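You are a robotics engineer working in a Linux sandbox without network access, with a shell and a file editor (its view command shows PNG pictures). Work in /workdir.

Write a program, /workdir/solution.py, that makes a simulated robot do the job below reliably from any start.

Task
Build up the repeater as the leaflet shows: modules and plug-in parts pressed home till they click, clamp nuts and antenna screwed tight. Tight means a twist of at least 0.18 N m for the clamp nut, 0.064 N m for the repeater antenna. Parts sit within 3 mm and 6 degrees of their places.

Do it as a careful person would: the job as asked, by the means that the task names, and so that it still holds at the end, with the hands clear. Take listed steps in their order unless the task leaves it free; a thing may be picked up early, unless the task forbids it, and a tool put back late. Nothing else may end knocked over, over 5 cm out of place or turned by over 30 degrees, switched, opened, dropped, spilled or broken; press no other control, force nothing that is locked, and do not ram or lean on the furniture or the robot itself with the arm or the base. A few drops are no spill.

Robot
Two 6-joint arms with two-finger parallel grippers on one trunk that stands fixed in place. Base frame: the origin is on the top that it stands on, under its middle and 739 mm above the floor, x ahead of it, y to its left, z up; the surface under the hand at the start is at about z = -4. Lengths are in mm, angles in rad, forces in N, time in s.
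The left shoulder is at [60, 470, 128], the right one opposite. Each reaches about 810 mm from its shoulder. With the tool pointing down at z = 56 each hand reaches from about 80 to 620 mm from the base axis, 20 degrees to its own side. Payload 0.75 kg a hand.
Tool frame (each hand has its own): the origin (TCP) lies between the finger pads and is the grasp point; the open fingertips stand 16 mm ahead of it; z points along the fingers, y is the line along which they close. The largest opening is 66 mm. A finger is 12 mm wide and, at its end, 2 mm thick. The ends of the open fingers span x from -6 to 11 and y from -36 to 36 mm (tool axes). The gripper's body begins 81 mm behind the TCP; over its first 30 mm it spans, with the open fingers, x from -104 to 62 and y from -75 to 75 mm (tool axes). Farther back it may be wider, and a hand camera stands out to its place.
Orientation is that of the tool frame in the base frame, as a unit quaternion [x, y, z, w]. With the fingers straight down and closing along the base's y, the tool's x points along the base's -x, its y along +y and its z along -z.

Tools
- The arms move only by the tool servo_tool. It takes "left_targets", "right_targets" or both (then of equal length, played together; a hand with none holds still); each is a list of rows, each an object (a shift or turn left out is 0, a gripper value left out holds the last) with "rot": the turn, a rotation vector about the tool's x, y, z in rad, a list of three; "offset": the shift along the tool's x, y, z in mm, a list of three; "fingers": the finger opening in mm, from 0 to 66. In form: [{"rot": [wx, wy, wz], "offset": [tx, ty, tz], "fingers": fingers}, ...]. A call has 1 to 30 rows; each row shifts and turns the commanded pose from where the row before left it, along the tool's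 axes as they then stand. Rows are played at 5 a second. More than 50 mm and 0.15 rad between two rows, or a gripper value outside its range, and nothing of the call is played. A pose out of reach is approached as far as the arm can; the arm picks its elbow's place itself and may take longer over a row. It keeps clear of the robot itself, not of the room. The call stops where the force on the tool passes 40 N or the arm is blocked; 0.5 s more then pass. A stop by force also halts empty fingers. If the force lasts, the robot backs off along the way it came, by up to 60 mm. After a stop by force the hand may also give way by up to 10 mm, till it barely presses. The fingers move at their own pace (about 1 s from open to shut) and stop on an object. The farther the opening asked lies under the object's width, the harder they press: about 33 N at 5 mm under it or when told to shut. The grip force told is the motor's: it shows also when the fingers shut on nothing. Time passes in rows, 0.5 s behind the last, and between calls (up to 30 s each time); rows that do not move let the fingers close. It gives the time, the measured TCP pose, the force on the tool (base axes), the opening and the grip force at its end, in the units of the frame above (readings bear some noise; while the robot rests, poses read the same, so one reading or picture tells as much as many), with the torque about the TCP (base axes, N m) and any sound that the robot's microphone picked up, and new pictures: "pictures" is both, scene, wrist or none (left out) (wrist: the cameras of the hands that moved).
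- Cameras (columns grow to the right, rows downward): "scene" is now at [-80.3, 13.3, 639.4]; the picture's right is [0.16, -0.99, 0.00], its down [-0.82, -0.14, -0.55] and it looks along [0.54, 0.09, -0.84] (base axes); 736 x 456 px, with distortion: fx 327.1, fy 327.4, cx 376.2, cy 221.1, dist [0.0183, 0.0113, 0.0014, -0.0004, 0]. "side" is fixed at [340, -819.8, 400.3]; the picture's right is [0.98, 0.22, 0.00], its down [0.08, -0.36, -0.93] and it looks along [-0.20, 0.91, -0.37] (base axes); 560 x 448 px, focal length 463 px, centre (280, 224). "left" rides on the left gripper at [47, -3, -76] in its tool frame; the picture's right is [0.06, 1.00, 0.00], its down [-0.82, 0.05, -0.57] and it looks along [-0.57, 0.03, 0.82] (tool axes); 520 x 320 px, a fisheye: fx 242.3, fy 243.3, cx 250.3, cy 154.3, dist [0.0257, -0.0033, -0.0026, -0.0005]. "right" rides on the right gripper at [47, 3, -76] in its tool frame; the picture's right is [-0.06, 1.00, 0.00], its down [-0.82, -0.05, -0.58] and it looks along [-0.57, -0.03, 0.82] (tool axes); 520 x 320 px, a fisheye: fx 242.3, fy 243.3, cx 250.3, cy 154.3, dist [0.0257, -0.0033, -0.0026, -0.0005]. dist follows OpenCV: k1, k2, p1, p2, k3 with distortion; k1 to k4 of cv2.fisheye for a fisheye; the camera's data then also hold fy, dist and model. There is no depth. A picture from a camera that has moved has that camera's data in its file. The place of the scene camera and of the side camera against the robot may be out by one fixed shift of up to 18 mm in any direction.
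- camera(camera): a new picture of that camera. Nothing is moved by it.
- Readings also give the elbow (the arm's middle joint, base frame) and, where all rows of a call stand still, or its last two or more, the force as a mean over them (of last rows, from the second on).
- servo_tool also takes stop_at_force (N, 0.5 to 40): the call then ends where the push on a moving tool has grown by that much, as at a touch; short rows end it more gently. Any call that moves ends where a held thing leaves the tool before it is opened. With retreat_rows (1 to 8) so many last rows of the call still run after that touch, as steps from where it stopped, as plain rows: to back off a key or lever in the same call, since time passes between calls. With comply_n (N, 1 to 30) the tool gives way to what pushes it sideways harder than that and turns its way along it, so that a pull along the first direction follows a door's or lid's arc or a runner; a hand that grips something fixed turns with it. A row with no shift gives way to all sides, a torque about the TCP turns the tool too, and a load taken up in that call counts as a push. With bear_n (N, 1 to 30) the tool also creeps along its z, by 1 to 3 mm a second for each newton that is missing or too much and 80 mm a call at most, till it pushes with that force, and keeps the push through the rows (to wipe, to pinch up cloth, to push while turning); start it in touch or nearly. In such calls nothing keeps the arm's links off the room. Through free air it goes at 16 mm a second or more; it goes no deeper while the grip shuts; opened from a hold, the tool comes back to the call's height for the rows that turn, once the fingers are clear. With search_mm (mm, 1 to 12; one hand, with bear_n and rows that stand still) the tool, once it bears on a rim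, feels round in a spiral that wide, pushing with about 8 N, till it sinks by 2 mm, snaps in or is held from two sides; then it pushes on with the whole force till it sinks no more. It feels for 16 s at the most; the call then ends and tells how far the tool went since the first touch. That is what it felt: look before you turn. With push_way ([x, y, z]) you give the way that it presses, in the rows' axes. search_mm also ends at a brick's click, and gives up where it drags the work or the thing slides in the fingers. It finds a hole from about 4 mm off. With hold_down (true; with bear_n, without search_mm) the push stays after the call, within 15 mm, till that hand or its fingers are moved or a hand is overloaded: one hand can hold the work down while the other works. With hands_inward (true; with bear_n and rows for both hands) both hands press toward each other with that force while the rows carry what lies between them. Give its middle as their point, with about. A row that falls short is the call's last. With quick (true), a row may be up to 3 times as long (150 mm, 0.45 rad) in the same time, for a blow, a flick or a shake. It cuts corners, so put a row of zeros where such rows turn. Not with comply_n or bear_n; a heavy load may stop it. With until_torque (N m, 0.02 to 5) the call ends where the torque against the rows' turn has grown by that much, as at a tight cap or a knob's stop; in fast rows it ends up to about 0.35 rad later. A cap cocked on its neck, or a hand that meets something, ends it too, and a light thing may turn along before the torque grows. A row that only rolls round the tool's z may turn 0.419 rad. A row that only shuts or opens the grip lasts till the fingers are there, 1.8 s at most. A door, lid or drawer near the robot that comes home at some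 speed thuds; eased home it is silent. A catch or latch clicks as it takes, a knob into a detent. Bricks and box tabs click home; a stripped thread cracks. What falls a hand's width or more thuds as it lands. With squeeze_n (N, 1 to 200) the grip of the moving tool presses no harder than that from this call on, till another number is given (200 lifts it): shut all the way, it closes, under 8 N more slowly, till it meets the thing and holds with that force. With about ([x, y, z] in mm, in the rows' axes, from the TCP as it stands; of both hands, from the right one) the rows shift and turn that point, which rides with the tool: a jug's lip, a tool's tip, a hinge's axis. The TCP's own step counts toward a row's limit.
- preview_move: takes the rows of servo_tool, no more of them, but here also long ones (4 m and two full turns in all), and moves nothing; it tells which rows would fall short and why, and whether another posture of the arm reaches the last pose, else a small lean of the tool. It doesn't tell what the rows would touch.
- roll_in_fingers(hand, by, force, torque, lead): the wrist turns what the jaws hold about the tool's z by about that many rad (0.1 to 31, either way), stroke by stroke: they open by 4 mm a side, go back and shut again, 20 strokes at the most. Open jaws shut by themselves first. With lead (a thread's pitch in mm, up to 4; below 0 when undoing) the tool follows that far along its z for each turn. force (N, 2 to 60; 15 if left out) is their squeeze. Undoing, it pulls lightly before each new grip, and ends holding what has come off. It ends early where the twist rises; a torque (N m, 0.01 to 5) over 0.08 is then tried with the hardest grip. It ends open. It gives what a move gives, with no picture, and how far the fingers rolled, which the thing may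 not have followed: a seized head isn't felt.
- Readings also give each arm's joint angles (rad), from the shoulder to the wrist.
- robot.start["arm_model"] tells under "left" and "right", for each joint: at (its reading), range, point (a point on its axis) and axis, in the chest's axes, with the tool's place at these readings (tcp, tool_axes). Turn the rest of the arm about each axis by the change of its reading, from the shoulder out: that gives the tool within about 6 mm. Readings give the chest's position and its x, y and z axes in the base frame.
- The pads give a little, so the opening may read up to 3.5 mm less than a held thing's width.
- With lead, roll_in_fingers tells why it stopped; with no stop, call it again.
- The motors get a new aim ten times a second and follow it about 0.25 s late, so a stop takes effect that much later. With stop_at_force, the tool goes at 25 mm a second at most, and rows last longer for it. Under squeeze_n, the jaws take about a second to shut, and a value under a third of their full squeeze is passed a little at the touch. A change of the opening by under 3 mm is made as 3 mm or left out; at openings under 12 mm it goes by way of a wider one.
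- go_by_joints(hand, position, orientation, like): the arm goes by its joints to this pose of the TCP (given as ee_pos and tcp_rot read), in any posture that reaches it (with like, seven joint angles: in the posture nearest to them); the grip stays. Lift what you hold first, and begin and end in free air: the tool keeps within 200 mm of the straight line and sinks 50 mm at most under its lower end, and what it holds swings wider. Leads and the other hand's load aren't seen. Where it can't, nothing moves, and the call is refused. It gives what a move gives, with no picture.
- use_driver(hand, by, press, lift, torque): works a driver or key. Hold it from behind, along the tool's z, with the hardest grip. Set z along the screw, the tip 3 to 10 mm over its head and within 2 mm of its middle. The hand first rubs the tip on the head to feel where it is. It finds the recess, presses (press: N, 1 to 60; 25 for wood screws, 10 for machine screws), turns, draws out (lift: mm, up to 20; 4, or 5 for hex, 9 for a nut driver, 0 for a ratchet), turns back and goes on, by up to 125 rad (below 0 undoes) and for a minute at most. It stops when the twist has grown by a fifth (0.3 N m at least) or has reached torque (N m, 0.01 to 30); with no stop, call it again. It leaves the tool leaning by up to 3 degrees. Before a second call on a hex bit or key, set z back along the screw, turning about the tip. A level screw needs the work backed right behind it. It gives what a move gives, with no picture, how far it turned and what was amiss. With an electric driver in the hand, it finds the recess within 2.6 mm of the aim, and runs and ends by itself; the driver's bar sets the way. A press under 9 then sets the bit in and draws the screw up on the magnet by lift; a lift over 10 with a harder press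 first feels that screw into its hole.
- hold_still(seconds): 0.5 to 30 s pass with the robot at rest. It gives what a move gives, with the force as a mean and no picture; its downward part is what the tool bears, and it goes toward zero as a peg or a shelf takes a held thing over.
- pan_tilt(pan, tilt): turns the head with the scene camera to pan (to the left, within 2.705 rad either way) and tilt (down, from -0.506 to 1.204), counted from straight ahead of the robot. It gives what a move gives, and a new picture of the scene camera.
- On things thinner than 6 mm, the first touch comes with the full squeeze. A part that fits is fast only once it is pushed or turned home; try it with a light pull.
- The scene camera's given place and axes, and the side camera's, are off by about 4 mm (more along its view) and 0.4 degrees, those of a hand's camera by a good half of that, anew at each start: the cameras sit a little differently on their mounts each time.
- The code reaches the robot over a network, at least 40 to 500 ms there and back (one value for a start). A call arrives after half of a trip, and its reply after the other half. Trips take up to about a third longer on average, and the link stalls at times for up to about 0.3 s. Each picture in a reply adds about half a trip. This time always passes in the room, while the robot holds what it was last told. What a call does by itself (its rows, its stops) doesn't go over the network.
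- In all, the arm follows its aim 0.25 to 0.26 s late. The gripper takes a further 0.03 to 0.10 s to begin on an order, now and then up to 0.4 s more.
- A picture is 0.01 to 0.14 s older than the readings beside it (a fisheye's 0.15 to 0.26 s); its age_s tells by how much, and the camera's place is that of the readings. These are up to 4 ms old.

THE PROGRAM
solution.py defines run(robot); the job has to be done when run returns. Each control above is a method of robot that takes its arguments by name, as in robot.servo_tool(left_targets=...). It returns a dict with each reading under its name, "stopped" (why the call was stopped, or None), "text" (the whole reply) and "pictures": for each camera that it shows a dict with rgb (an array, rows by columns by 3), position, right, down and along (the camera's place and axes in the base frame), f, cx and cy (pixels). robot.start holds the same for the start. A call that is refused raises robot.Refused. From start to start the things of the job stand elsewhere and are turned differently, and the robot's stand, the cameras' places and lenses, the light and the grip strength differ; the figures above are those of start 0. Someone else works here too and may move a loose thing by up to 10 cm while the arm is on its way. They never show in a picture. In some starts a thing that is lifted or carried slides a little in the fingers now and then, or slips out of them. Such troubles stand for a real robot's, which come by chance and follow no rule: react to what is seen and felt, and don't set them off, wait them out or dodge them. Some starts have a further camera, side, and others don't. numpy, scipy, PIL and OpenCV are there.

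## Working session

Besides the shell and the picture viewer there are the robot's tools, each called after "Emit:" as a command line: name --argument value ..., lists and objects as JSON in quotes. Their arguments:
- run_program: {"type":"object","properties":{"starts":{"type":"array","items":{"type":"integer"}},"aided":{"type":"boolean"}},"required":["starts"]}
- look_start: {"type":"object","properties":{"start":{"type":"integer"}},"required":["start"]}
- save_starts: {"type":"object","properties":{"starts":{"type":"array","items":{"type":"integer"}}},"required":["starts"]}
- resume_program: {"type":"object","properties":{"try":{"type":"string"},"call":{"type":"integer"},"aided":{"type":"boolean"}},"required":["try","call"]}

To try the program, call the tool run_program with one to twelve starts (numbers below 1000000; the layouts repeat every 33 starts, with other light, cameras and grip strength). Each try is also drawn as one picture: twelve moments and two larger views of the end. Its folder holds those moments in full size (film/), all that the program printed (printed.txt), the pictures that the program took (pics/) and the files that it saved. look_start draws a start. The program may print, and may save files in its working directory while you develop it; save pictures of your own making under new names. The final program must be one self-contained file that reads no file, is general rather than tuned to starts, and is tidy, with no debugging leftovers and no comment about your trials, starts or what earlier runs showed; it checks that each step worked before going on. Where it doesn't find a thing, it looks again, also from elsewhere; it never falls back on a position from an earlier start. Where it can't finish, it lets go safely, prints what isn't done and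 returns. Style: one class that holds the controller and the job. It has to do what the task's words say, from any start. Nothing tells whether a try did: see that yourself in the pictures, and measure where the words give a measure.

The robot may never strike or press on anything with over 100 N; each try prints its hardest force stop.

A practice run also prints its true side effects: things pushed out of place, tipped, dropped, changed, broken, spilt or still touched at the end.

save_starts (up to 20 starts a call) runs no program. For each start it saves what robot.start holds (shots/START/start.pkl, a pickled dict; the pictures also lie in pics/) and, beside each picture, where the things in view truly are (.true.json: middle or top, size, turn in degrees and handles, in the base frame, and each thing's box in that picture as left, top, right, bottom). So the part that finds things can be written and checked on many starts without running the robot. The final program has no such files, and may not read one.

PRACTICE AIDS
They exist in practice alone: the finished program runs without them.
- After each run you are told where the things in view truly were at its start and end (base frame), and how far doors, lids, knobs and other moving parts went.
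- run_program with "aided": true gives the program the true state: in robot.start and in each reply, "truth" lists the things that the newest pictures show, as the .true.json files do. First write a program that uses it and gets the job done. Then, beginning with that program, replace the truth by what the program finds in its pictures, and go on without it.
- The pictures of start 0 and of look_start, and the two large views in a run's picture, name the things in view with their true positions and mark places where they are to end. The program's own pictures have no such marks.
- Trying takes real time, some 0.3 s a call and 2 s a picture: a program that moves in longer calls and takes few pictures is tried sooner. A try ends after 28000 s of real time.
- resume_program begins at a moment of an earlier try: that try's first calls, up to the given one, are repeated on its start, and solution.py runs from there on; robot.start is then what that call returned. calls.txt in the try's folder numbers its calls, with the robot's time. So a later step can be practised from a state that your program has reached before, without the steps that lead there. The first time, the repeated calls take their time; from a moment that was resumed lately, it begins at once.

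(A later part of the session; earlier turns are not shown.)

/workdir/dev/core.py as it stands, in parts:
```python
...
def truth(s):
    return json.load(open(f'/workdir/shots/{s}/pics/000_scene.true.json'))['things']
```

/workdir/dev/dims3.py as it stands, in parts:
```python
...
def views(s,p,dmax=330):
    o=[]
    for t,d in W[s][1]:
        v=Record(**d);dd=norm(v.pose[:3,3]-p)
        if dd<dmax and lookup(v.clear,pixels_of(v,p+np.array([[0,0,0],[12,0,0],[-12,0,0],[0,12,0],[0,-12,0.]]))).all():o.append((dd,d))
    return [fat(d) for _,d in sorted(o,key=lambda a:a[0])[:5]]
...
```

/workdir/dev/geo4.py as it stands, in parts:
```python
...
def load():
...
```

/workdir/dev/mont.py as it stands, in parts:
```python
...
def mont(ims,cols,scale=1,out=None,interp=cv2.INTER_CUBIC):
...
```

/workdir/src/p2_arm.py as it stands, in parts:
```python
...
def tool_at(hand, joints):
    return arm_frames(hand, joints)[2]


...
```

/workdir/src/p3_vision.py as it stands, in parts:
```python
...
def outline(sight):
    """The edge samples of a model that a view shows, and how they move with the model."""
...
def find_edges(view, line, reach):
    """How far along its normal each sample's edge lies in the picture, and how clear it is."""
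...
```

```bash
cd /workdir && cat src/p5_kit.py src/p6_class.py
```

```text
def pinches(frame, width, points, angles, depths, final=True, cost=0.0, tip=FINGER_TIP):
    """Grasps that close along a frame's y, come from its z turned by an angle, and reach a depth past a point.

    Each row holds the tool's pose in the part's frame, the width, a cost and whether the part can be
    seated from it. Earlier points and depths are preferred.
    """
    rows = []
    for (i, point), angle, (k, depth), flip in itertools.product(enumerate(points), angles, enumerate(depths), (0, np.pi)):
        pose = (shift(*point) @ frame @ turn("y", np.pi + angle * DEG) @ turn("z", flip) @ shift(*(depth * EZ - tip)))
        rows.append(np.r_[pose.ravel(), width, cost + 0.35 * i + 0.3 * k, final])
    return np.array(rows)


ACROSS_X, ACROSS_Y, ACROSS_Z = turn("z", np.pi / 2), np.eye(4), turn("x", np.pi / 2)
UPRIGHT, UPSIDE_DOWN = np.eye(4), turn("x", np.pi)
ON_BACK, ON_FRONT = turn("x", -np.pi / 2), turn("x", np.pi / 2)
ON_LEFT, ON_RIGHT = turn("y", -np.pi / 2), turn("y", np.pi / 2)


def part_of(name, kind, paint, shape, seat, depth, grasps, rests, turns, spots=()):
    """A part of the kit: its seat in the chassis's frame, how deep it goes in, and in how many turns it looks alike."""
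    low, high = np.min(shape.boxes, (0, 1)), np.max(shape.boxes, (0, 1))
    corners = np.array(list(itertools.product(*zip(low, high))))
    skin = np.array(list(itertools.product(*(np.linspace(a, b, int((b - a) / 16) + 2) for a, b in zip(low, high)))))
    middle, grasps = (low + high) / 2, np.vstack(grasps)
    return Record(
        name=name, kind=kind, paint=paint, model=shape, seat=shift(*seat), depth=depth, spots=np.reshape(spots, (-1, 7)),
        middle=middle, size=high - low, top=high[2], balls=np.c_[skin, np.zeros(len(skin))],
        rests=[shift(z=-place(rest, corners - middle)[:, 2].min()) @ rest @ shift(*-middle) for rest in rests],
        twins=turn("z", np.arange(turns) * 2 * np.pi / turns),
        grasps=Record(poses=grasps[:, :16].reshape(-1, 4, 4), widths=grasps[:, 16], costs=grasps[:, 17],
                      final=grasps[:, 18] > 0),
        pose=None, seated=False)


def module(name, paint, slot):
    body = block(32, 119.3, 2.5, 59.9, paint, 0.9)
    body.edges = body.edges[body.edges[:, 8] > -0.5]
    at_foot = body.edges[:, 11] < -0.5
    body.edges[at_foot, 9:12] = -body.edges[at_foot, 6:9]
    body.boxes = solid((-16, -60, 0), (16, 60, 60)).boxes
    pieces = [body, oblong(at(0, 32.7, 60), 24.8, 6.3, "dark")]
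    pieces += [oblong(at(16 * side, 0, 30), 70.2, 30.3, "light", side * EY, EZ) for side in (-1, 1)]
    pieces += [disc(at(x, LINK_Y, 60), 5.3, "dark") for x in (-9, 9) if abs(BAYS[paint] + x) < 80]
    pieces += [oblong(at(0, FRONT_Y, 60), *slot, "dark"),
               rod(4.3, 60, 70, "light", y=REAR_Y) if paint == "green" else oblong(at(0, REAR_Y, 60), *slot, "dark")]
    spots = [(x, 60 * side, z, 0, side, 0, side) for x in (-8, -4, 0, 4, 8) for z in (44, 48) for side in (-1, 1)]
    spots += [(x, y, 30 + 30 * side, 0, 0, side, side) for x in (-8, 8) for y in (-38, -25, 0, 25, 42) for side in (-1, 1)]
    grasps = [pinches(ACROSS_X, 32, [(0, 0, 42), (0, -18, 42), (0, 18, 42)], range(-180, 180, 10), [3]),
              pinches(ACROSS_Z, 60, [(0, -3, 30), (0, -30, 30), (0, 30, 30)], range(0, 360, 10), [3, -4], final=False)]
    return part_of(name, "module", paint, model(*pieces), (BAYS[paint], 0, BAY_FLOOR), CHASSIS_TOP - BAY_FLOOR, grasps,
                   [ON_LEFT, ON_RIGHT, UPRIGHT, ON_BACK, ON_FRONT, UPSIDE_DOWN], 1, spots)


def plug(name, kind, paint, shape, x, y, body, depth):
    """A flat plug-in part; its frame lies under the middle of its body."""
    width, thickness, height = body
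    span = height if kind == "link" else height + depth
    grasps = [pinches(ACROSS_X, width, [(0, 0, height - d) for d in (11, 8.5, 6)], np.arange(-135, 136, 7.5), [4, 2, 0]),
              pinches(ACROSS_Y, thickness, [(0, 0, height - 12)], range(-30, 31, 15), [0], cost=0.3),
              pinches(ACROSS_Z, span, [(0, 0, height - span / 2)], range(0, 360, 15), [3, 1], final=False, cost=0.6)]
    return part_of(name, kind, paint, shape, (x, y, MODULE_TOP), depth, grasps, [ON_BACK], 2)


def link(name, paint, x):
    shape = model(block(43.6, 11.8, 0, 19.8, paint, 2.3), *(rod(4.5, -9.7, 0, "gold", x) for x in (-17, 17)))
    return plug(name, "link", paint, shape, x, LINK_Y, (44, 12, 20), 10)


def fuse(name, y):
    shape = model(block(25.8, 9, 0, 19.9, "beige", 1), block(20.3, 3.7, -8, 1.5, "light", 1.5))
    return plug(name, "fuse", "beige", shape, BAYS["red"], y, (26, 9, 20), 8)


def crystal(name, paint, bay, y):
    flange = [oblong(at(0, 5.5 * side, 1), 20, 2, "light", -side * EX, EZ) for side in (-1, 1)]
    shape = model(block(19, 10, 0.2, 23.7, paint, 2.5), *flange, block(12, 5.3, -8, 1, "gold", 1),
                  solid((-10, -5.5, 0), (10, 5.5, 2)))
    return plug(name, "crystal", paint, shape, BAYS[bay], y, (20, 11, 24), 8)


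def plan_key():
    shape = model(block(18, 9.2, 0, 34.2, "red", 2.5), block(12, 5.3, -8, 1, "gold", 1))
    return plug("plan key", "key", "red", shape, BAYS["green"], FRONT_Y, (18, 9, 34), 8)


def knob():
    grasps = [pinches(ACROSS_X, 20, [(0, 0, 9)], np.arange(-180, 180, 7.5), [4, 1])]
    return part_of("squelch knob", "knob", "dark", rod(19.3, 0, 17.6, "dark"), (BAYS["green"], REAR_Y, MODULE_TOP), 10,
                   grasps, [UPRIGHT, ON_BACK], 24)


def nut(name, x):
    shape = model(disc(at(0, 0, 14), 24.9, "light"), disc(at(0, 0, 14), 6, "dark"), solid((-12.5, -12.5, 0), (12.5, 12.5, 14)))
    grasps = [pinches(ACROSS_X, 25, [(0, 0, 7)], [0], [3.5], tip=FINGER_TIP * EZ),
              pinches(ACROSS_X, 25, [(0, 0, 7)], range(-45, 46, 15), [2], final=False, cost=0.3)]
    return part_of(name, "nut", "light", shape, (x, POST_Y, MODULE_TOP + 10), STUD_TOP - MODULE_TOP - 10, grasps, [UPRIGHT], 24)


def antenna():
    shape = model(rod(12.3, 12, 84, "dark"), rod(15, 0, 12, "dark"))
    grasps = [pinches(ACROSS_X, 12, [(0, 0, 64)], [0], [0], tip=FINGER_TIP * EZ)]
    return part_of("antenna", "antenna", "dark", shape, SOCKET, 9, grasps, [ON_BACK], 24)


def clamp_bar():
    shape = model(oblong(at(0, 0, 10), 256, 16, "light"), solid((-128, -8, 0), (128, 8, 10)),
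                  *(disc(at(x, 0, 10), 6.6, "dark") for x in (-POST_X, POST_X)))
    grasps = [pinches(ACROSS_Y, 16, [(0, 0, 5), (-15, 0, 5), (15, 0, 5)], range(-30, 31, 10), [2.5, 1])]
    return part_of("clamp bar", "bar", "light", shape, (0, POST_Y, MODULE_TOP), STUD_TOP - MODULE_TOP, grasps, [UPRIGHT], 2)


LINK_Y, FRONT_Y, REAR_Y = -48, -16, 14


def kit():
    """The parts in the leaflet's order."""
    return [module("power module", "red", (21.4, 4.5)), module("receiver module", "blue", (12.7, 6.1)),
            module("control module", "green", (12.7, 6.1)), module("transmitter module", "yellow", (12.7, 6.1)),
            clamp_bar(), nut("left clamp nut", -POST_X), nut("right clamp nut", POST_X),
            link("orange link", "orange", -52), link("white link", "light", 0), link("black link", "dark", 52),
            fuse("rear fuse", REAR_Y), fuse("front fuse", FRONT_Y),
            crystal("teal crystal", "teal", "blue", REAR_Y), crystal("purple crystal", "purple", "blue", FRONT_Y),
            crystal("brown crystal", "brown", "yellow", REAR_Y), crystal("pink crystal", "pink", "yellow", FRONT_Y),
            knob(), plan_key(), antenna()]

# ---------------------------------------------------------------- the job

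# What the pictures calibrate: the joints' zeros, the cameras' mounts, the bench's and the chassis's place.
ZEROS = {"left": slice(0, 6), "right": slice(6, 12)}
MOUNTS = {"left": slice(12, 18), "right": slice(18, 24)}
BENCH_PLACE, CHASSIS_PLACE = slice(24, 28), slice(28, 31)
FIRST_DOUBT = np.r_[[0.012, 0.012, 0.012, 0.035, 0.035, 0.035] * 2, [2, 2, 2, 0.004, 0.004, 0.004] * 2,
                    12, 12, 6, 0.04, 7, 7, 0.03]
DRIFT = np.r_[[0.0003] * 12, [0.03, 0.03, 0.03, 0.0001, 0.0001, 0.0001] * 2, 0.02, 0.02, 0.02, 0, 0.15, 0.15, 0.001]
SAG = np.array([0, 0.013, 0.008, 0, 0, 0])
FRICTION = np.array([0.002, 0.0105, 0.005, 0.003, 0.003, 0.0025])
OPEN = 66.0


class RepeaterJob:
    """Drives the robot and builds the repeater."""

    def __init__(self, robot):
        self.robot, self.reading = robot, robot.start
        self.state, self.doubt = np.zeros(len(FIRST_DOUBT)), np.diag(FIRST_DOUBT ** 2)
        self.aims = dict.fromkeys(HANDS)
        self.trims = {hand: np.zeros(6) for hand in HANDS}
        self.senses = {hand: np.zeros(6) for hand in HANDS}
        self.goals = {}
        self.mounts = {}
        self.parts = []
        self.held = None

    # ------------------------------------------------------------ where things are

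    def read_pose(self, hand):
        return pose_of(self.reading[f"{hand}_ee_pos"], Rotation.from_quat(self.reading[f"{hand}_tcp_rot"]).as_matrix())

    def joints(self, hand):
        return joints_for(hand, self.read_pose(hand)) + self.state[ZEROS[hand]]

    def tool(self, hand):
        return tool_at(hand, self.joints(hand))

    def opening(self, hand):
        return self.reading[f"{hand}_grip_width"]

    def bench(self, state=None):
        x, y, z, yaw = (self.state if state is None else state)[BENCH_PLACE]
        return shift(x, y, z) @ turn("z", yaw)

    def chassis(self, state=None):
        x, y, yaw = (self.state if state is None else state)[CHASSIS_PLACE]
        return self.bench(state) @ shift(x, y) @ turn("z", yaw)

    def bodies(self, without=None):
        """Everything that stands in the way, as (model, pose) pairs."""
        bench = self.bench()
        fixed = [(shape, bench) for shape in (TABLE, TRAY, ROOM, OTHER_KIT)]
        fixed += [(CHASSIS, self.chassis()), (LEAFLET, bench @ LEAFLET_AT), (STAND, np.eye(4))]
        return fixed + [(part.model, part.pose) for part in self.parts
                        if part.pose is not None and part is not without and part is not self.held]

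    def room_at(self, hand, joints, width, bodies):
        """How much room the arm has at each of these joint angles; less than none beyond their range."""
        _, fore, tool = arm_frames(hand, joints)
        balls = [balls_at(tool, np.r_[HAND_BALLS, finger_balls(width)]), balls_at(fore, FOREARM_BALLS)]
        reachable = (joint_room(joints) > -0.02) & (abs(joints_for(hand, tool) - joints).max(-1) < 0.01)
        return np.where(reachable, clearance(np.concatenate(balls, -2), bodies), -99)

    # ------------------------------------------------------------ moving

    def play(self, hand, path, fingers=None, **options):
        """Moves along true joint angles, one row each, aiming past the joints' sag and friction."""
        if self.aims[hand] is None:
            self.take_aim(hand)
        rows = []
        for goal in path:
            change = goal - self.goals[hand]
            self.senses[hand] = np.clip(self.senses[hand] + change / 0.0007, -1, 1)
            self.goals[hand] = goal
            aim = self.aim_for(hand, goal)
            for pose in between(self.aims[hand], aim, 49, 0.148):
                step = step_of(inverse(self.aims[hand]) @ pose)
                rows.append({"offset": step[:3].tolist(), "rot": step[3:].tolist()})
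                self.aims[hand] = pose
        if fingers is not None:
            rows[0]["fingers"] = float(fingers)
        chunks = np.array_split(rows, (len(rows) + 29) // 30)
        for chunk in chunks:
            extra = options if chunk is chunks[-1] else {**options, "pictures": "none"}
            self.reading = self.robot.servo_tool(**{f"{hand}_targets": list(chunk)}, **extra)
            if self.reading["stopped"]:
                self.aims[hand], self.goals[hand] = self.read_pose(hand), self.joints(hand)
                break
        return self.reading["stopped"]

    def aim_for(self, hand, goal):
        return tool_at(hand, goal - self.state[ZEROS[hand]] - SAG + FRICTION * self.senses[hand] + self.trims[hand])

    def take_aim(self, hand):
        """Sets the commanded pose, from which rows count, to a known one."""
        self.goals[hand], self.senses[hand] = self.joints(hand), np.zeros(6)
        aim = self.aims[hand] = self.aim_for(hand, self.goals[hand])
        self.reading = self.robot.go_by_joints(
            hand=hand, position=aim[:3, 3].tolist(), orientation=Rotation.from_matrix(aim[:3, :3]).as_quat().tolist(),
            like=list(self.reading[f"{hand}_joint angles"]))

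    def route(self, hand, goal):
        """A free path of joint angles to the goal."""
        start, bodies, width = self.joints(hand), self.bodies(), self.opening(hand)
        needed = min(15, *(self.room_at(hand, np.array([start, goal]), width, bodies) - 1))
        up = np.array([0, -1, 0.3, 0, 0, 0])
        middle = (start + goal) / 2
        ways = [[]] + [[start + up * lift, goal + up * lift] for lift in (0.1, 0.2, 0.35, 0.5)]
        ways += [[start + up * lift, middle + up * lift + (0, -pull, pull, 0, 0, 0), goal + up * lift]
                 for lift in (0.1, 0.25, 0.45) for pull in (0.2, -0.2, 0.4)]
        for way in ways:
            stops = [start, *way, goal]
            path = np.vstack([joint_path(a, b) for a, b in zip(stops, stops[1:])])
            dense = np.r_[path, (path + np.r_[[start], path[:-1]]) / 2]
            if self.room_at(hand, dense, width, bodies).min() >= needed:
                return path
        raise RuntimeError("no free way for the arm")

    def travel(self, hand, goal, **options):
        if self.play(hand, [*self.route(hand, goal), goal, goal], **options):
            raise RuntimeError(self.reading["stopped"])

    def settle(self, hand, goal, tolerance=0.5, tries=4):
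        """Trims the aim until the fingertips are where the goal puts them."""
        for _ in range(tries):
            miss = goal - self.joints(hand)
            if norm(place(self.tool(hand), FINGER_TIP) - place(tool_at(hand, goal), FINGER_TIP)) < tolerance:
                break
            self.trims[hand] = np.clip(self.trims[hand] + 0.6 * miss, -0.03, 0.03)
            self.senses[hand] = np.clip(miss / 0.001, -1, 1)
            self.play(hand, [goal])

    # ------------------------------------------------------------ seeing

    def camera_of(self, view, state, jitter=np.zeros(6)):
        """The true pose of a view's camera by a calibration."""
        if view.hand is None:
            return nudged(view.given, jitter)
        tool = tool_at(view.hand, view.joints + state[ZEROS[view.hand]] + jitter)
        return tool @ nudged(self.mounts[view.hand], state[MOUNTS[view.hand]])

    def last_view(self, camera):
        """The view of the last reply, with the robot's own parts marked as not clear."""
        view = make_view(self.reading["pictures"][camera])
        view.hand, view.given = camera if camera in HANDS else None, view.pose
        if view.hand:
            view.joints = joints_for(camera, self.read_pose(camera))
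            view.pose = self.camera_of(view, self.state)
            corners = place(inverse(view.pose) @ self.tool(camera), finger_corners(self.opening(camera), FINGER[:, 0]))
            cover(view, np.concatenate([corners[:, 1:], corners[:, :-1]], 2).reshape(-1, 8, 3), 3)
            view.clear &= np.hypot(*(np.indices(view.clear.shape).T - view.centre[::-1]).T) < 1.09 * view.focal[0]
        return view

    def register(self, view, tries=3):
        """Finds the view's true pose by the chassis and the tray, and learns from it."""
        size = len(self.state)
        self.doubt = self.doubt + np.diag(DRIFT ** 2)
        root = np.diag(np.r_[np.zeros(size), [0.0008] * 6 if view.hand else [7, 7, 7, 0.007, 0.007, 0.007]])
        root[:size, :size] = np.linalg.cholesky(self.doubt)
        hiders = [body for body in self.bodies() if body[0] not in (TABLE, TRAY, CHASSIS)] if 0 else []

        def sights_at(x):
            state = self.state + x[:size]
            camera, chassis = self.camera_of(view, state, x[size:]), self.chassis(state)
            return [sight_of(view, CHASSIS, chassis, camera, hiders),
                    sight_of(view, TRAY, self.bench(state), camera, hiders + [(CHASSIS, chassis)])]

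        result = fit(sights_at, root, tries)
        good = result.share > 0.55 and result.found.sum() > 40
        if good:
            self.state, self.doubt = self.state + result.x[:size], result.cov[:size, :size]
            view.pose = self.camera_of(view, self.state, result.x[size:])
        return good

    def find_mounts(self):
        """Finds where each hand's camera sits by the fingers in its first picture."""
        for hand in HANDS:
            view = make_view(self.reading["pictures"][hand])
            mount = self.mounts[hand] = inverse(self.read_pose(hand)) @ view.pose
            fingers, own = fingers_model(self.opening(hand)), MOUNTS[hand]
            result = fit(lambda x: [sight_of(view, fingers, np.eye(4), nudged(mount, x))], FIRST_DOUBT[own])
            if result.share > 0.6:
                self.state[own], self.doubt[own, own] = result.x, result.cov

    def find_bench(self, view):
        """Finds the dark chassis beside the light tray."""
        x, y = np.meshgrid(np.arange(-160, 441, 4), np.arange(-120, 121, 4))
        pattern = np.float32((abs(x - TRAY_AT[0]) < 120) & (abs(y - TRAY_AT[1]) < 105)) - ((abs(x) < 135) & (abs(y) < 75))
        xs, ys, best = np.arange(-700, 900, 4), np.arange(0, 760, 4), 0
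        for yaw in np.arange(-120, -59, 3) * DEG:
            frame = shift(z=20) @ turn("z", yaw)
            plan = likeness(plan_of(view, frame, xs, ys)[0], "light")
            _, score, _, (i, j) = cv2.minMaxLoc(cv2.matchTemplate(plan, pattern, cv2.TM_CCOEFF_NORMED))
            if score > best:
                best, self.state[BENCH_PLACE] = score, (*place(frame, at(xs[i] + 160, ys[j] + 120, -25)), yaw)
        return best > 0.4 and self.register(view, 6)

    def park_both(self):
        for hand in HANDS:
            start = self.joints(hand)
            self.play(hand, np.r_[joint_path(start, start - (0, 0.2, 0, 0, 0, 0)),
                                  joint_path(start - (0, 0.2, 0, 0, 0, 0), PARKED)], fingers=OPEN)

    def look_at(self, hand, point, distance, side=EZ, bearing=None, without=None):
        """Takes a picture of a point, from as near to the given side as the arm can; None if it can't."""
        yaw, pitch, roll = (a.ravel() * DEG for a in np.meshgrid(range(0, 360, 20), range(-72, 49, 12), (-24, 0, 24)))
        gaze = at(-np.sin(20 * DEG), 0, np.cos(20 * DEG))
        poses = shift(*point) @ turn("z", yaw) @ turn("y", np.pi - pitch) @ turn("x", roll)
        sides = -poses[:, :3, :3] @ gaze
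        joints = joints_for(hand, poses @ shift(*-(self.mounts[hand][:3, 3] + distance * gaze)))
        cost = 8 * norm(sides - unit(side)) + 0.3 * abs(joints - self.joints(hand)).sum(1) + abs(roll)
        if bearing is not None:
            cost += abs(wrap(yaw - bearing))
        bodies = self.bodies()
        order = [k for k in np.argsort(cost) if joint_room(joints[k]) > 0]
        for batch in np.array_split(order, len(order) // 60 + 1) if order else ():
            line = np.linspace(15, distance, 20)
            rays = np.concatenate([point + sides[batch, None] * line[:, None], np.zeros((len(batch), 20, 1))], -1)
            good = (self.room_at(hand, joints[batch], OPEN, bodies) > 18) & (clearance(rays, self.bodies(without)) > 2)
            if good.any():
                self.travel(hand, joints[batch[good.argmax()]], fingers=OPEN, pictures="wrist")
                view = self.last_view(hand)
                self.register(view)
                return view
        return None
```

```bash
cd /workdir && cat solution.py dev/core.py dev/harness.py dev/fake.py dev/mont.py && ls runs && ls runs/007_start9 | head -20
```

```text
import sys;sys.path.insert(0,'/workdir/dev')
from harness import *
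def run(robot):
    tr=robot.start['truth'];robot=Rec(robot);j=RepeaterJob(robot);V=[]
    j.find_mounts();j.park_both()
    j.reading=robot.pan_tilt(pan=.1,tilt=1.1);v=j.last_view('scene');print(j.find_bench(v),j.state[24:]);V.append(('scene',slim(v)))
    B=j.bench()
    for t in tr:
        r=max(t['size'])/2 if t['name']!='clamp bar' else 0
        m=solid((-r,-r,-20),(r,r,t['foot_top_z'][1]-t['centre'][2])) if r else solid((-128,-10,-20),(128,10,5))
        j.parts.append(Record(name=t['name'],model=m,pose=shift(*t['centre'])@turn('z',t['yaw']*DEG),t=t))
    j.parts.append(Record(name='antenna',model=solid((-8,-8,-50),(8,8,50)),pose=B@shift(*(TRAY_AT+(90,79.5,40))),t=None))
    def look(tag,h,*a,**k):
        try:v=j.look_at(h,*a,**k)
        except RuntimeError as e:print(e);return
        if v is None:print('no view',tag)
        else:V.append((tag,slim(v)))
    for h,S in (('left',[(-60,0,-90),(-150,-120,-90),(-220,30,-60),(20,80,180),(60,-130,0)]),('right',[(330,-130,0),(400,10,90),(300,140,120),(150,30,180)])):
        for x,y,b in S: look('survey',h,place(j.bench(),at(x,y,10)),300,bearing=b*DEG)
        print(h,j.state[ZEROS[h]]*1e3,np.sqrt(np.diag(j.doubt))[ZEROS[h]]*1e3,j.state[24:])
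        names={'left':['power module','receiver module','control module','transmitter module','clamp bar'],'right':['orange link plug','teal channel crystal','blade fuse','squelch knob','plan key','antenna']}[h]
        for n in names:
            p=[p for p in j.parts if p.name==n]
            if not p:continue
            p=p[0];big='module' in n or n in('clamp bar',)
            for a in (35,125,215,305) if 'module' in n else (30,150,270):
                a=a*DEG+heading(p.pose[:3,0]);look(n,h,p.pose[:3,3],190 if big else 170 if n=='antenna' else 140,at(np.cos(a),np.sin(a),1.1),without=p)
        pickle.dump((j.state,j.doubt,j.mounts,V,tr),open('views.pkl','wb'))
        if h=='left':
            rng=np.random.default_rng(0)
            for k in range(8):
                T=j.bench()@shift(rng.uniform(-80,80),-20,150)@turn('z',-np.pi/2)@turn('y',np.pi+(45*DEG if k%2 else 0))
                if k%2:T=j.bench()@shift(rng.uniform(-80,80),-20,150)@turn('z',-np.pi/2)@turn('y',np.pi+45*DEG)
                q=joints_for(h,T)
                if joint_room(q)<0:print('skip',q);continue
                j.travel(h,q);E=[]
                for i in range(4):
                    E.append(norm(j.tool(h)[:3,3]-T[:3,3]));print('   ',(j.joints(h)-q)*1e3,j.senses[h],j.trims[h]*1e3);j.settle(h,q,.4,1)
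                T2=shift(z=-6)@T;j.play(h,joints_for(h,between(T,T2,2)));print(np.array(E),'down',j.tool(h)[:3,3]-T2[:3,3],(j.joints(h)-j.goals[h])*1e3)
        j.travel(h,PARKED)
    print(len(V),'views',robot.last['time_s'])
import os,glob
os.environ.setdefault('OPENBLAS_NUM_THREADS','1')
for f in sorted(glob.glob('/workdir/src/p*.py')): exec(compile(open(f).read(),f,'exec'))
import pickle,json,time
from mont import mont
np.set_printoptions(precision=2,suppress=True,linewidth=180)
def loadpic(path):
    d=json.load(open(path.replace('.png','.json'))); d['rgb']=cv2.imread(path)[...,::-1].copy(); return d
def draw(sights,sc=2,crop=None,gamma=.75,text=None):
    v=sights[0].view;im=(255*(np.clip(v.rgb[...,::-1],0,255)/255)**gamma).astype(np.uint8)
    im=cv2.resize(im,None,fx=sc,fy=sc,interpolation=cv2.INTER_CUBIC);allp=[]
    for s in sights:
        l=outline(s)
        if not len(l.pixels):continue
        g,c=find_edges(v,l,np.full(len(l.pixels),2.5));allp.append(l.pixels)
        for p,gg,cc in zip(l.pixels,g,c):
            q=((p+.5)*sc-.5)*4
            cv2.circle(im,(int(q[0]),int(q[1])),4,(0,255,0) if cc>.5 and abs(gg)<1.2 else (0,255,255) if cc>.5 else (0,0,255),-1,cv2.LINE_AA,2)
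    if crop:
        c=(allp[0].mean(0)*sc).astype(int) if allp else np.array(im.shape[1::-1])//2
        w,h=(crop,crop) if np.isscalar(crop) else crop
        x=int(np.clip(c[0]-w//2,0,im.shape[1]-w));y=int(np.clip(c[1]-h//2,0,im.shape[0]-h));im=im[y:y+h,x:x+w].copy()
    if text: cv2.putText(im,text,(4,14),0,.45,(0,0,0),3);cv2.putText(im,text,(4,14),0,.45,(255,255,255),1)
    return im
def truth(s):
    return json.load(open(f'/workdir/shots/{s}/pics/000_scene.true.json'))['things']
import sys;sys.path.insert(0,'/workdir/dev')
import core
from core import *
import traceback
class Rec:
    """logs every call and reply (pictures as png bytes)"""
    def __init__(s,robot):
        s.r=robot;s.start=robot.start;s.Refused=robot.Refused;s.f=open('log.pkl','wb');s.n=0;s.last=robot.start;s.put('start',{},robot.start)
    def put(s,name,kw,r):
        r=dict(r);r['pictures']={c:dict(p,rgb=cv2.imencode('.png',np.asarray(p['rgb'],np.uint8))[1]) for c,p in (r.get('pictures') or {}).items()}
        pickle.dump((name,kw,r),s.f);s.f.flush()
    def __getattr__(s,name):
        def f(**kw):
            try:r=getattr(s.r,name)(**kw)
            except s.r.Refused as e:
                print('REFUSED',name,e);s.put(name,kw,{'refused':str(e)});raise
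            s.n+=1;s.last=r;s.put(name,kw,r)
            ex=[l for l in r['text'].split('\n') if l.strip() and not l.startswith(('time_s','left_','right_','chest','head pan','left joints allow','right joints allow'))]
            if ex or r['stopped']:print(f"   #{s.n} t={r['time_s']} {name}:",str(r['stopped'])[:60],'|',' / '.join(ex)[:400])
            return r
        return f
def readlog(run):
    f=open(f'/workdir/runs/{run}/log.pkl','rb');L=[]
    while True:
        try:n,kw,r=pickle.load(f)
        except EOFError:return L
        for p in r.get('pictures',{}).values():p['rgb']=cv2.imdecode(p['rgb'],1)
        L.append((n,kw,r))
def slim(v):
    return dict(vars(v),rgb=v.rgb.astype(np.uint8),soft=None,slopes={})
def fat(d):
    v=Record(**d);v.rgb=v.rgb.astype(np.float32);v.soft=cv2.GaussianBlur(v.rgb,(0,0),.7);v.slopes={};return v
U=np.array([1,1,1,57.3,57.3,57.3])
# dry run of solution.py against a kinematic stand-in, to catch plain errors
import sys,os;sys.path[:0]=['/workdir/dev','/workdir'];os.makedirs('/tmp/fake',exist_ok=True);os.chdir('/tmp/fake')
from harness import *
class Fake:
    class Refused(Exception):pass
    def __init__(s,n):
        s.start=pickle.load(open(f'/workdir/shots/{n}/start.pkl','rb'));s.start['truth']=truth(n);s.r=dict(s.start,text='')
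        s.T={h:pose_of(s.r[h+'_ee_pos'],Rotation.from_quat(s.r[h+'_tcp_rot']).as_matrix()) for h in HANDS}
    def out(s,dt):
        for h in HANDS:
            T=tool_at(h,joints_for(h,s.T[h])+SAG);s.r[h+'_ee_pos']=T[:3,3].tolist();s.r[h+'_tcp_rot']=Rotation.from_matrix(T[:3,:3]).as_quat().tolist()
        s.r['time_s']+=dt;return dict(s.r)
    def servo_tool(s,**k):
        for h in HANDS:
            for r in k.get(h+'_targets',[]): s.T[h]=s.T[h]@motion(np.r_[r.get('offset',[0]*3),r.get('rot',[0]*3)]);s.r['time_s']+=.2
        return s.out(.7)
    def go_by_joints(s,hand,position,orientation,like):
        s.T[hand]=pose_of(position,Rotation.from_quat(orientation).as_matrix());return s.out(1)
    def __getattr__(s,n):return lambda **k:s.out(1)
import solution
t=time.time();solution.run(Fake(int(sys.argv[1])));print('cpu',time.time()-t)
import cv2,numpy as np,sys
def mont(ims,cols,scale=1,out=None,interp=cv2.INTER_CUBIC):
    ims=[cv2.imread(i) if isinstance(i,str) else i for i in ims]
    ims=[cv2.resize(i,None,fx=scale,fy=scale,interpolation=interp) if scale!=1 else i for i in ims]
    h=max(i.shape[0] for i in ims);w=max(i.shape[1] for i in ims)
    rows=(len(ims)+cols-1)//cols
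    M=np.zeros((rows*h,cols*w,3),np.uint8)
    for k,i in enumerate(ims): M[k//cols*h:k//cols*h+i.shape[0],k%cols*w:k%cols*w+i.shape[1]]=i if i.ndim==3 else i[...,None]
    if out: cv2.imwrite(out,M)
    return M
if __name__=='__main__':
    mont(sys.argv[4:],int(sys.argv[2]),float(sys.argv[3]),sys.argv[1])
003_start0
004_start0
004_start1
004_start2
004_start3
005_start0
005_start9
006_start12
006_start19
006_start8
007_start0
007_start3
007_start8
007_start9
calls.txt
film
film.png
log.pkl
pics
printed.txt
solution.py
views.pkl
```

View /workdir/start0/pics/000_scene.png

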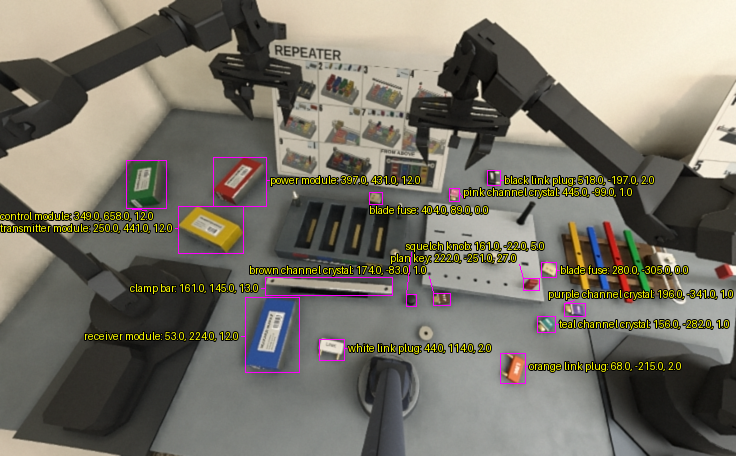

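```bash
cd /workdir && ls v && python - <<'E'
import sys;sys.path.insert(0,'dev')
from harness import *
for t in truth(9): print(t)
E
cat dev/dims3.py | head -60
```

```text
a.png
b.png
c.png
m0.png
m14.png
m20.png
m26.png
m4.png
m8.png
{'name': 'clamp bar', 'centre': [239.0, 106.0, 10.0], 'size': [256.0, 16.0, 10.0], 'yaw': -94.0, 'tilt': 0, 'foot_top_z': [5.0, 15.0], 'box': [271, 231, 411, 258]}
{'name': 'power module', 'centre': [251.0, 333.0, 9.0], 'size': [32.0, 120.0, 60.0], 'yaw': 61.0, 'tilt': 90, 'foot_top_z': [-7.0, 25.0], 'box': [182, 197, 257, 266]}
{'name': 'receiver module', 'centre': [437.0, 247.0, 23.0], 'size': [32.0, 120.0, 60.0], 'yaw': -98.0, 'tilt': 0, 'foot_top_z': [-7.0, 53.0], 'box': [264, 121, 304, 185]}
{'name': 'control module', 'centre': [272.0, 496.0, 9.0], 'size': [32.0, 120.0, 70.0], 'yaw': 28.0, 'tilt': 90, 'foot_top_z': [-7.0, 25.0], 'box': [99, 187, 178, 240]}
{'name': 'transmitter module', 'centre': [474.0, 384.0, 9.0], 'size': [32.0, 120.0, 60.0], 'yaw': 51.0, 'tilt': 90, 'foot_top_z': [-7.0, 25.0], 'box': [193, 113, 260, 167]}
{'name': 'orange link plug', 'centre': [109.0, -328.0, -1.0], 'size': [44.0, 12.0, 30.0], 'yaw': 127.0, 'tilt': 90, 'foot_top_z': [-7.0, 5.0], 'box': [579, 324, 612, 354]}
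{'name': 'white link plug', 'centre': [126.0, -117.0, -1.0], 'size': [44.0, 12.0, 30.0], 'yaw': -65.0, 'tilt': 90, 'foot_top_z': [-7.0, 5.0], 'box': [451, 305, 481, 331]}
{'name': 'black link plug', 'centre': [202.0, -104.0, -1.0], 'size': [44.0, 12.0, 30.0], 'yaw': 68.0, 'tilt': 90, 'foot_top_z': [-7.0, 5.0], 'box': [442, 262, 470, 287]}
{'name': 'purple channel crystal', 'centre': [213.0, -285.0, -2.0], 'size': [20.0, 11.0, 32.0], 'yaw': 68.0, 'tilt': 90, 'foot_top_z': [-7.0, 4.0], 'box': [550, 267, 566, 286]}
{'name': 'teal channel crystal', 'centre': [255.0, -409.0, -2.0], 'size': [20.0, 11.0, 32.0], 'yaw': -47.0, 'tilt': 90, 'foot_top_z': [-7.0, 4.0], 'box': [615, 253, 637, 271]}
{'name': 'pink channel crystal', 'centre': [539.0, -450.0, -2.0], 'size': [20.0, 11.0, 32.0], 'yaw': -39.0, 'tilt': 90, 'foot_top_z': [-7.0, 4.0], 'box': [604, 138, 622, 151]}
{'name': 'brown channel crystal', 'centre': [657.0, -238.0, -2.0], 'size': [20.0, 11.0, 32.0], 'yaw': 51.0, 'tilt': 90, 'foot_top_z': [-7.0, 4.0], 'box': [502, 95, 515, 107]}
{'name': 'blade fuse', 'centre': [573.0, -390.0, -3.0], 'size': [26.0, 9.0, 28.0], 'yaw': -155.0, 'tilt': 90, 'foot_top_z': [-7.0, 2.0], 'box': [571, 126, 588, 138]}
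{'name': 'blade fuse', 'centre': [44.0, -97.0, -3.0], 'size': [26.0, 9.0, 28.0], 'yaw': 174.0, 'tilt': 90, 'foot_top_z': [-7.0, 2.0], 'box': [443, 357, 463, 377]}
{'name': 'plan key', 'centre': [281.0, -346.0, 24.0], 'size': [18.0, 9.0, 42.0], 'yaw': -93.0, 'tilt': 0, 'foot_top_z': [3.0, 45.0], 'box': [585, 231, 604, 245]}
{'name': 'squelch knob', 'centre': [213.0, -236.0, 2.0], 'size': [20.0, 20.0, 18.0], 'yaw': 55.0, 'tilt': 0, 'foot_top_z': [-7.0, 11.0], 'box': [524, 268, 538, 281]}
from dims import *
ST=pickle.load(open('states.pkl','rb'));W={}
for s in (9,0,8,3):
    st,db,mo,V,tr=pickle.load(open(f'../runs/007_start{s}/views.pkl','rb'));st=ST[s].copy();st[26]+=2
    j=RepeaterJob(Record(start=None));j.state,j.mounts=st,mo
    for t,v in V[1:]:v['pose']=j.camera_of(Record(**v),st)
    W[s]=(j,V[1:],{t['name']:t for t in tr})
def views(s,p,dmax=330):
    o=[]
    for t,d in W[s][1]:
        v=Record(**d);dd=norm(v.pose[:3,3]-p)
        if dd<dmax and lookup(v.clear,pixels_of(v,p+np.array([[0,0,0],[12,0,0],[-12,0,0],[0,12,0],[0,-12,0.]]))).all():o.append((dd,d))
    return [fat(d) for _,d in sorted(o,key=lambda a:a[0])[:5]]
ims=[]
def do(f,NP,items,sp,sc):
    N,p=NP;f=memo(f);g=[];X=[]
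    for s,T,zc in items:
        vs=views(s,T[:3,3]+zc*EZ);r=fit(lambda x:[sight_of(v,f(p),nudged(T,x)) for v in vs],sp);g.append((vs,T));X.append(r.x)
    S=lambda i,p,x:[sight_of(v,f(p),nudged(g[i][1],x)) for v in g[i][0]]
    p,sd,X,sh=ba(range(len(g)),p,3.,X,sp,S,[6,4,3,2.5],False);print(','.join(f'{n}={v:.2f}' for n,v in zip(N,p)),np.array(sh))
    for i,(s,T,_) in enumerate(items):print('   ',step_of(inverse(W[s][0].bench())@nudged(T,X[i]))*U,len(g[i][0]))
    for i in (0,1):ims.extend(draw([a],sc,390) for a in S(i,p,X[i])[:2])
def tp(s,n,z):
    t=W[s][2][n];return shift(*t['centre'][:2],W[s][0].state[26]+z)@turn('z',t['yaw']*DEG)
e=1e-4
do(lambda p:model(disc(at(0,0,p[1]),p[0],'light'),disc(at(0,0,p[1]),p[2],'dark')),P(d=24,h=12,hole=6),[(0,W[0][0].bench()@shift(192,-187),12),(9,W[9][0].bench()@shift(343,138),12),(3,W[3][0].bench()@shift(228,-136),12),(8,W[8][0].bench()@shift(332,172),12)],[7,7,e,e,e,e],6)
do(lambda p:rod(p[0],0,p[1],'dark'),P(d=20,h=18),[(s,tp(s,'squelch knob',0),9) for s in W],[5,5,e,e,e,e],5)
do(lambda p:block(p[0],p[1],p[4],p[2],'red',p[3]),P(w=18,d=9,h=34,r=2,foot=0),[(s,W[s][0].bench()@shift(390,-70,18),17) for s in W],[2,2,e,.03,.03,.03],4)
do(lambda p:model(rod(p[0],0,p[3],'dark'),rod(p[1],p[3],p[2],'dark')),P(d=14,d2=12,h=80,h1=14),[(s,W[s][0].bench()@shift(390,89,18),40) for s in W],[2,2,e,.05,.05,e],2.5)
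do(lambda p:model(oblong(at(0,0,p[2]),p[0],p[1],'light'),*[disc(at(s*p[3],0,p[2]),p[4],'dark') for s in (-1,1)]),P(l=256,w=16,h=10,x=116,d=7),[(s,tp(s,'clamp bar',12),10) for s in W],[5,5,e,e,e,.03],1.2)
mont(ims,4,.8,'../v/a.png')
```

```bash
cd /workdir && cat runs/007_start9/printed.txt | cut -c1-220 | head -70
```

```text
True [365.19  31.36  -6.54  -1.62   9.78   5.25  -0.  ]
no view survey
left [  8.94   1.74  -7.48 -51.71  15.82  97.29] [5.98 4.79 5.14 2.63 3.36 3.45] [364.11  35.22  -6.49  -1.62  10.19   5.48  -0.  ]
no free way for the arm
    [ 0.33  5.85 -2.41 -0.68  6.52  2.29] [ 1.  1. -1. -1.  1.  1.] [0. 0. 0. 0. 0. 0.]
    [ 1.08  4.16  1.78  2.51 -2.36 -1.13] [-0.33 -1.    1.    0.68 -1.   -1.  ] [-0.2  -3.51  1.45  0.41 -3.91 -1.37]
    [ 0.95  5.93 -4.58 -1.96  2.38  2.78] [-1. -1. -1. -1.  1.  1.] [-0.84 -6.01  0.38 -1.1  -2.5  -0.7 ]
    [-0.17  3.96  0.88  4.25 -2.25 -0.25] [-0.95 -1.    1.    1.   -1.   -1.  ] [-1.41 -9.57  3.12  0.08 -3.93 -2.37]
[2.54 2.97 1.86 2.52] down [-0.58 -0.8  -1.8 ] [-0.6   3.93 -1.02 -2.99 -0.8  -0.07]
    [ -2.48  -3.42  -6.74 -11.72   4.5    2.1 ] [-1. -1.  1.  1. -1. -1.] [ -1.31 -11.94   2.6   -2.47  -2.58  -2.21]
    [ 1.2  -3.39  1.42 -3.55 -8.74 -1.65] [ 1.  1.  1.  1. -1. -1.] [ 0.18 -9.89  6.64  4.56 -5.27 -3.47]
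    [ 1.51 -4.68  3.07  0.86 -1.34 -0.95] [-1.  1. -1.  1.  1.  1.] [-0.54 -7.86  5.79  6.69 -0.03 -2.49]
    [-1.21 -0.79  0.37  0.82  2.79 -0.11] [-1.    1.   -1.   -0.86  1.    0.95] [-1.45 -5.05  3.95  6.18  0.77 -1.91]
[3.14 1.15 1.53 0.57] down [-0.03 -0.05  0.52] [-1.21  0.55 -1.79  1.26  3.92 -4.8 ]
    [-3.05 -1.72  3.91  8.08 -0.2  -8.84] [ 1.  1. -1. -1.  1.  1.] [-0.72 -4.57  3.72  5.69 -0.9  -1.84]
    [-0.35  3.2  -1.85  3.56  1.18 -3.32] [ 1.   1.  -1.  -1.   0.2  1. ] [ 1.11 -3.55  1.38  0.84 -0.78  3.46]
    [-0.27  3.69 -1.44 -1.    0.85  5.52] [ 0.35 -1.    1.   -1.   -1.    1.  ] [ 1.32 -5.47  2.49 -1.3  -1.49  5.45]
    [ 0.24  2.67 -0.66  4.77  2.09 -2.92] [ 0.27 -1.    1.    1.   -0.85 -1.  ] [ 1.48 -7.68  3.35 -0.7  -2.    2.14]
[1.03 1.1  1.33 1.49] down [-0.47 -0.68  2.65] [ 0.05 -3.86 -2.97 -4.13  2.45  1.7 ]
    [-0.02 -4.    3.26 -8.29  1.42 -0.87] [-1.  1. -1.  1. -1. -1.] [ 1.33 -9.29  3.75 -3.56 -3.25  3.89]
    [-0.17 -2.07  1.73 -3.53  0.66  3.35] [ 0.02  1.   -1.    1.   -1.    0.87] [ 1.34 -6.88  1.79  1.41 -4.1   4.41]
    [-0.17 -2.07  1.73 -3.53  0.66  3.35] [ 0.17  1.   -1.    1.   -0.66 -1.  ] [ 1.44 -5.64  0.75  3.53 -4.5   2.4 ]
    [-0.29  1.38 -3.7  -2.22  1.25  6.05] [ 0.17  1.   -1.    1.   -0.66 -1.  ] [ 1.55 -4.4  -0.29  5.64 -4.89  0.39]
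[1.57 0.78 0.78 0.66] down [ 0.78 -1.12  0.5 ] [-0.09  4.45 -7.76  2.89  2.26 -0.  ]
    [ 1.12  3.38 -0.75 11.08 -4.31 -3.75] [ 1.  1. -1. -1.  1.  1.] [ 1.72 -5.22  1.93  6.97 -5.64 -3.24]
    [ 1.85  0.27 -0.04  0.7   4.08 -3.05] [-1.   -1.    0.75 -1.    1.    1.  ] [ 1.04 -7.25  2.38  0.33 -3.05 -0.99]
    [ 1.95  1.52 -1.63 -1.34  0.86  0.89] [-1.   -0.27  0.04 -0.7  -1.    1.  ] [-0.07 -7.42  2.41 -0.09 -5.5   0.85]
    [ 1.95  1.57 -1.74 -1.33  0.96 -1.11] [-1.   -1.    1.    1.   -0.86 -0.89] [-1.24 -8.33  3.39  0.71 -6.02  0.31]
[3.38 1.39 0.85 0.85] down [-0.07 -1.17 -1.39] [-3.1   4.38 -3.12  4.86 -1.65  0.68]
    [-4.16  2.92  1.4   0.04 -4.03 -0.46] [-1. -1.  1.  1. -1. -1.] [-2.41 -9.27  4.43  1.5  -6.59  0.98]
    [-0.98 -0.5   0.05 -6.22 -2.14  4.2 ] [ 1.   -1.   -1.   -0.04  1.    0.46] [  0.09 -11.02   3.59   1.48  -4.17   1.25]
    [ 0.12 -2.39  2.83  1.33 -0.57 -4.62] [ 0.98  0.5  -0.05  1.    1.   -1.  ] [  0.68 -10.72   3.56   5.21  -2.89  -1.27]
    [ 0.54 -2.75  1.65  0.66  0.07 -2.95] [-0.12  1.   -1.   -1.    0.57  1.  ] [ 0.6  -9.29  1.86  4.41 -2.55  1.5 ]
[3.24 1.5  0.73 1.11] down [0.29 0.1  2.57] [ 0.03 -4.12 -0.84  1.67  1.32  3.86]
    [ -0.16 -23.38  46.06   6.81 -27.98   0.56] [ 1.  1. -1. -1.  1.  1.] [ 0.28 -7.64  0.87  4.01 -2.59  3.28]
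    [ -0.44 -23.56  89.12   0.92 -45.69  -1.22] [ 0.16  1.   -1.   -1.    1.   -0.56] [  0.38   6.39 -26.77  -0.07  14.19   2.94]
    [ 0.31 14.93 -2.97 -0.74 15.94  0.09] [ 0.44  1.   -1.   -0.92  1.    1.  ] [  0.64  20.53 -30.    -0.62  30.     3.67]
    [ 0.35 -0.51 11.   -1.01  4.05 -2.23] [-0.31 -1.    1.    0.74 -1.   -0.09] [  0.46  11.57 -28.22  -0.18  20.43   3.62]
[ 7.04 16.46 14.41 10.69] down [-2.99  5.27 -3.53] [-0.61  4.28 -2.97  1.63  4.91  7.47]
    [  3.    16.92 -34.27  -4.77  20.52  12.84] [-1. -1.  1.  1. -1. -1.] [  0.24  11.88 -30.     0.43  18.     4.96]
    [ -0.99   8.61 -16.84  -2.33  15.91  -2.65] [-1. -1.  1.  1. -1. -1.] [-1.56  1.73 -9.44  3.29  5.69 -2.74]
    [-1.03  1.09 -4.31 -3.02 -0.39  3.89] [ 0.99 -1.    1.    1.   -1.    1.  ] [-0.96 -3.43  0.67  4.68 -3.85 -1.15]
    [ 0.24  0.36  0.95  2.51 -0.78  1.97] [ 1.   -1.    1.    1.    0.39 -1.  ] [-0.34 -4.09  3.25  6.49 -3.62 -3.49]
[6.84 2.6  1.58 0.34] down [ 0.53 -0.22  1.1 ] [ 0.29 -2.57  2.34  6.86 -4.09 -2.5 ]
right [-13.63   0.01   3.37  12.45  41.32 -35.74] [1.86 3.34 4.73 1.95 3.43 3.31] [362.4   34.82  -9.4   -1.62   9.92   5.97  -0.01]
45 views 405.2
```

```bash
cd /workdir && cat > dev/build.py <<'E'
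# build.py [tail.py]: writes solution.py = src/* (+ a dev tail)
import glob,sys
def text(): return ''.join(open(f).read() for f in sorted(glob.glob('/workdir/src/p*.py')))
if __name__=='__main__':
    t=text()
    for f in sys.argv[1:]: t+='\n\n'+open(f).read()
    compile(t,'solution.py','exec');open('/workdir/solution.py','w').write(t);print(len(t.split('\n')),'lines')
E
cat > dev/tools.py <<'E'
# dev helpers; needs the names of the solution in the same namespace
import pickle,json,time,sys,os,traceback
sys.path.insert(0,'/workdir/dev')
from mont import mont
np.set_printoptions(precision=2,suppress=True,linewidth=200)
U=np.array([1,1,1,57.3,57.3,57.3])
def loadpic(path):
    d=json.load(open(path.replace('.png','.json'))); d['rgb']=cv2.imread(path)[...,::-1].copy(); return d
def draw(sights,sc=2,crop=None,gamma=.75,text=None):
    v=sights[0].view;im=(255*(np.clip(v.rgb[...,::-1],0,255)/255)**gamma).astype(np.uint8)
    im=cv2.resize(im,None,fx=sc,fy=sc,interpolation=cv2.INTER_CUBIC);allp=[]
    for s in sights:
        l=outline(s)
        if not len(l.pixels):continue
        g,c=find_edges(v,l,np.full(len(l.pixels),2.5));allp.append(l.pixels)
        for p,gg,cc in zip(l.pixels,g,c):
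            q=((p+.5)*sc-.5)*4
            cv2.circle(im,(int(q[0]),int(q[1])),4,(0,255,0) if cc>.5 and abs(gg)<1.2 else (0,255,255) if cc>.5 else (0,0,255),-1,cv2.LINE_AA,2)
    if crop:
        c=(allp[0].mean(0)*sc).astype(int) if allp else np.array(im.shape[1::-1])//2
        w,h=(crop,crop) if np.isscalar(crop) else crop
        x=int(np.clip(c[0]-w//2,0,max(im.shape[1]-w,0)));y=int(np.clip(c[1]-h//2,0,max(im.shape[0]-h,0)));im=im[y:y+h,x:x+w].copy()
    if text: cv2.putText(im,text,(4,14),0,.45,(0,0,0),3);cv2.putText(im,text,(4,14),0,.45,(255,255,255),1)
    return im
def truth(s):
    return json.load(open(f'/workdir/shots/{s}/pics/000_scene.true.json'))['things']
class Rec:
    """logs every call and reply (pictures as png bytes)"""
    def __init__(s,robot):
        s.r=robot;s.start=robot.start;s.Refused=robot.Refused;s.f=open('log.pkl','wb');s.n=0;s.last=robot.start;s.put('start',{},robot.start)
        s.out=open('dbg.txt','w');s.truth=robot.start.get('truth')
    def say(s,*a):
        print(f"#{s.n} {s.last['time_s']:.0f}",*a,file=s.out,flush=True)
    def put(s,name,kw,r):
        r=dict(r);r['pictures']={c:dict(p,rgb=cv2.imencode('.png',np.asarray(p['rgb'],np.uint8))[1]) for c,p in (r.get('pictures') or {}).items()}
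        pickle.dump((name,kw,r),s.f);s.f.flush()
    def __getattr__(s,name):
        def f(**kw):
            try:r=getattr(s.r,name)(**kw)
            except s.r.Refused as e:
                s.say('REFUSED',name,e);s.put(name,kw,{'refused':str(e)});raise
            s.n+=1;s.last=r;s.put(name,kw,r)
            if r.get('pictures'):s.truth=r.get('truth')
            ex=[l for l in r['text'].split('\n') if l.strip() and not l.startswith(('time_s','left_','right_','chest','head pan','left joints allow','right joints allow'))]
            if ex or r['stopped']:s.say(f"   {name}:",str(r['stopped'])[:60],'|',' / '.join(ex)[:500])
            return r
        return f
def readlog(run):
    f=open(f'/workdir/runs/{run}/log.pkl','rb');L=[]
    while True:
        try:n,kw,r=pickle.load(f)
        except EOFError:return L
        L.append((n,kw,r))
def pic(r,c):
    return dict(r['pictures'][c],rgb=cv2.imdecode(r['pictures'][c]['rgb'],1))
def slim(v):
    return dict(vars(v),rgb=cv2.imencode('.png',np.clip(v.rgb+.5,0,255).astype(np.uint8))[1],clear=cv2.imencode('.png',v.clear.astype(np.uint8))[1],soft=None,slopes={})
def fat(d):
    v=Record(**d)
    if v.rgb.ndim<3:v.rgb=cv2.imdecode(v.rgb,1);v.clear=cv2.imdecode(v.clear,0)>0
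    v.clear=v.clear.copy();v.rgb=v.rgb.astype(np.float32);v.soft=cv2.GaussianBlur(v.rgb,(0,0),.7);v.slopes={};return v
E
cat > dev/harness.py <<'E'
import os,sys
os.environ.setdefault('OPENBLAS_NUM_THREADS','1');sys.path.insert(0,'/workdir/dev')
import build
_f=f'/tmp/built_{os.getpid()%7}.py';open(_f,'w').write(build.text())
exec(compile(build.text(),_f,'exec'))
exec(compile(open('/workdir/dev/tools.py').read(),'/workdir/dev/tools.py','exec'))
E
echo "from harness import *" > dev/core.py
python - <<'E'
import sys;sys.path.insert(0,'dev')
from harness import *
print(tool_at('left',PARKED))
st,db,mo,V,tr=pickle.load(open('runs/007_start9/views.pkl','rb'))
print([t for t,v in V])
mont([v['rgb'][...,::-1] for t,v in V if t in('power module','blade fuse','antenna','plan key')],3,1,'v/a.png')
E
```

```text
[[ -0.92   0.     0.38 210.38]
 [  0.     1.     0.   470.  ]
 [ -0.38   0.    -0.92 335.38]
 [  0.     0.     0.     1.  ]]
['scene', 'survey', 'survey', 'survey', 'survey', 'power module', 'power module', 'power module', 'receiver module', 'receiver module', 'receiver module', 'receiver module', 'control module', 'control module', 'control module', 'control module', 'transmitter module', 'transmitter module', 'transmitter module', 'transmitter module', 'clamp bar', 'clamp bar', 'clamp bar', 'survey', 'survey', 'survey', 'survey', 'orange link plug', 'orange link plug', 'orange link plug', 'teal channel crystal', 'teal channel crystal', 'teal channel crystal', 'blade fuse', 'blade fuse', 'blade fuse', 'squelch knob', 'squelch knob', 'squelch knob', 'plan key', 'plan key', 'plan key', 'antenna', 'antenna', 'antenna']
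```

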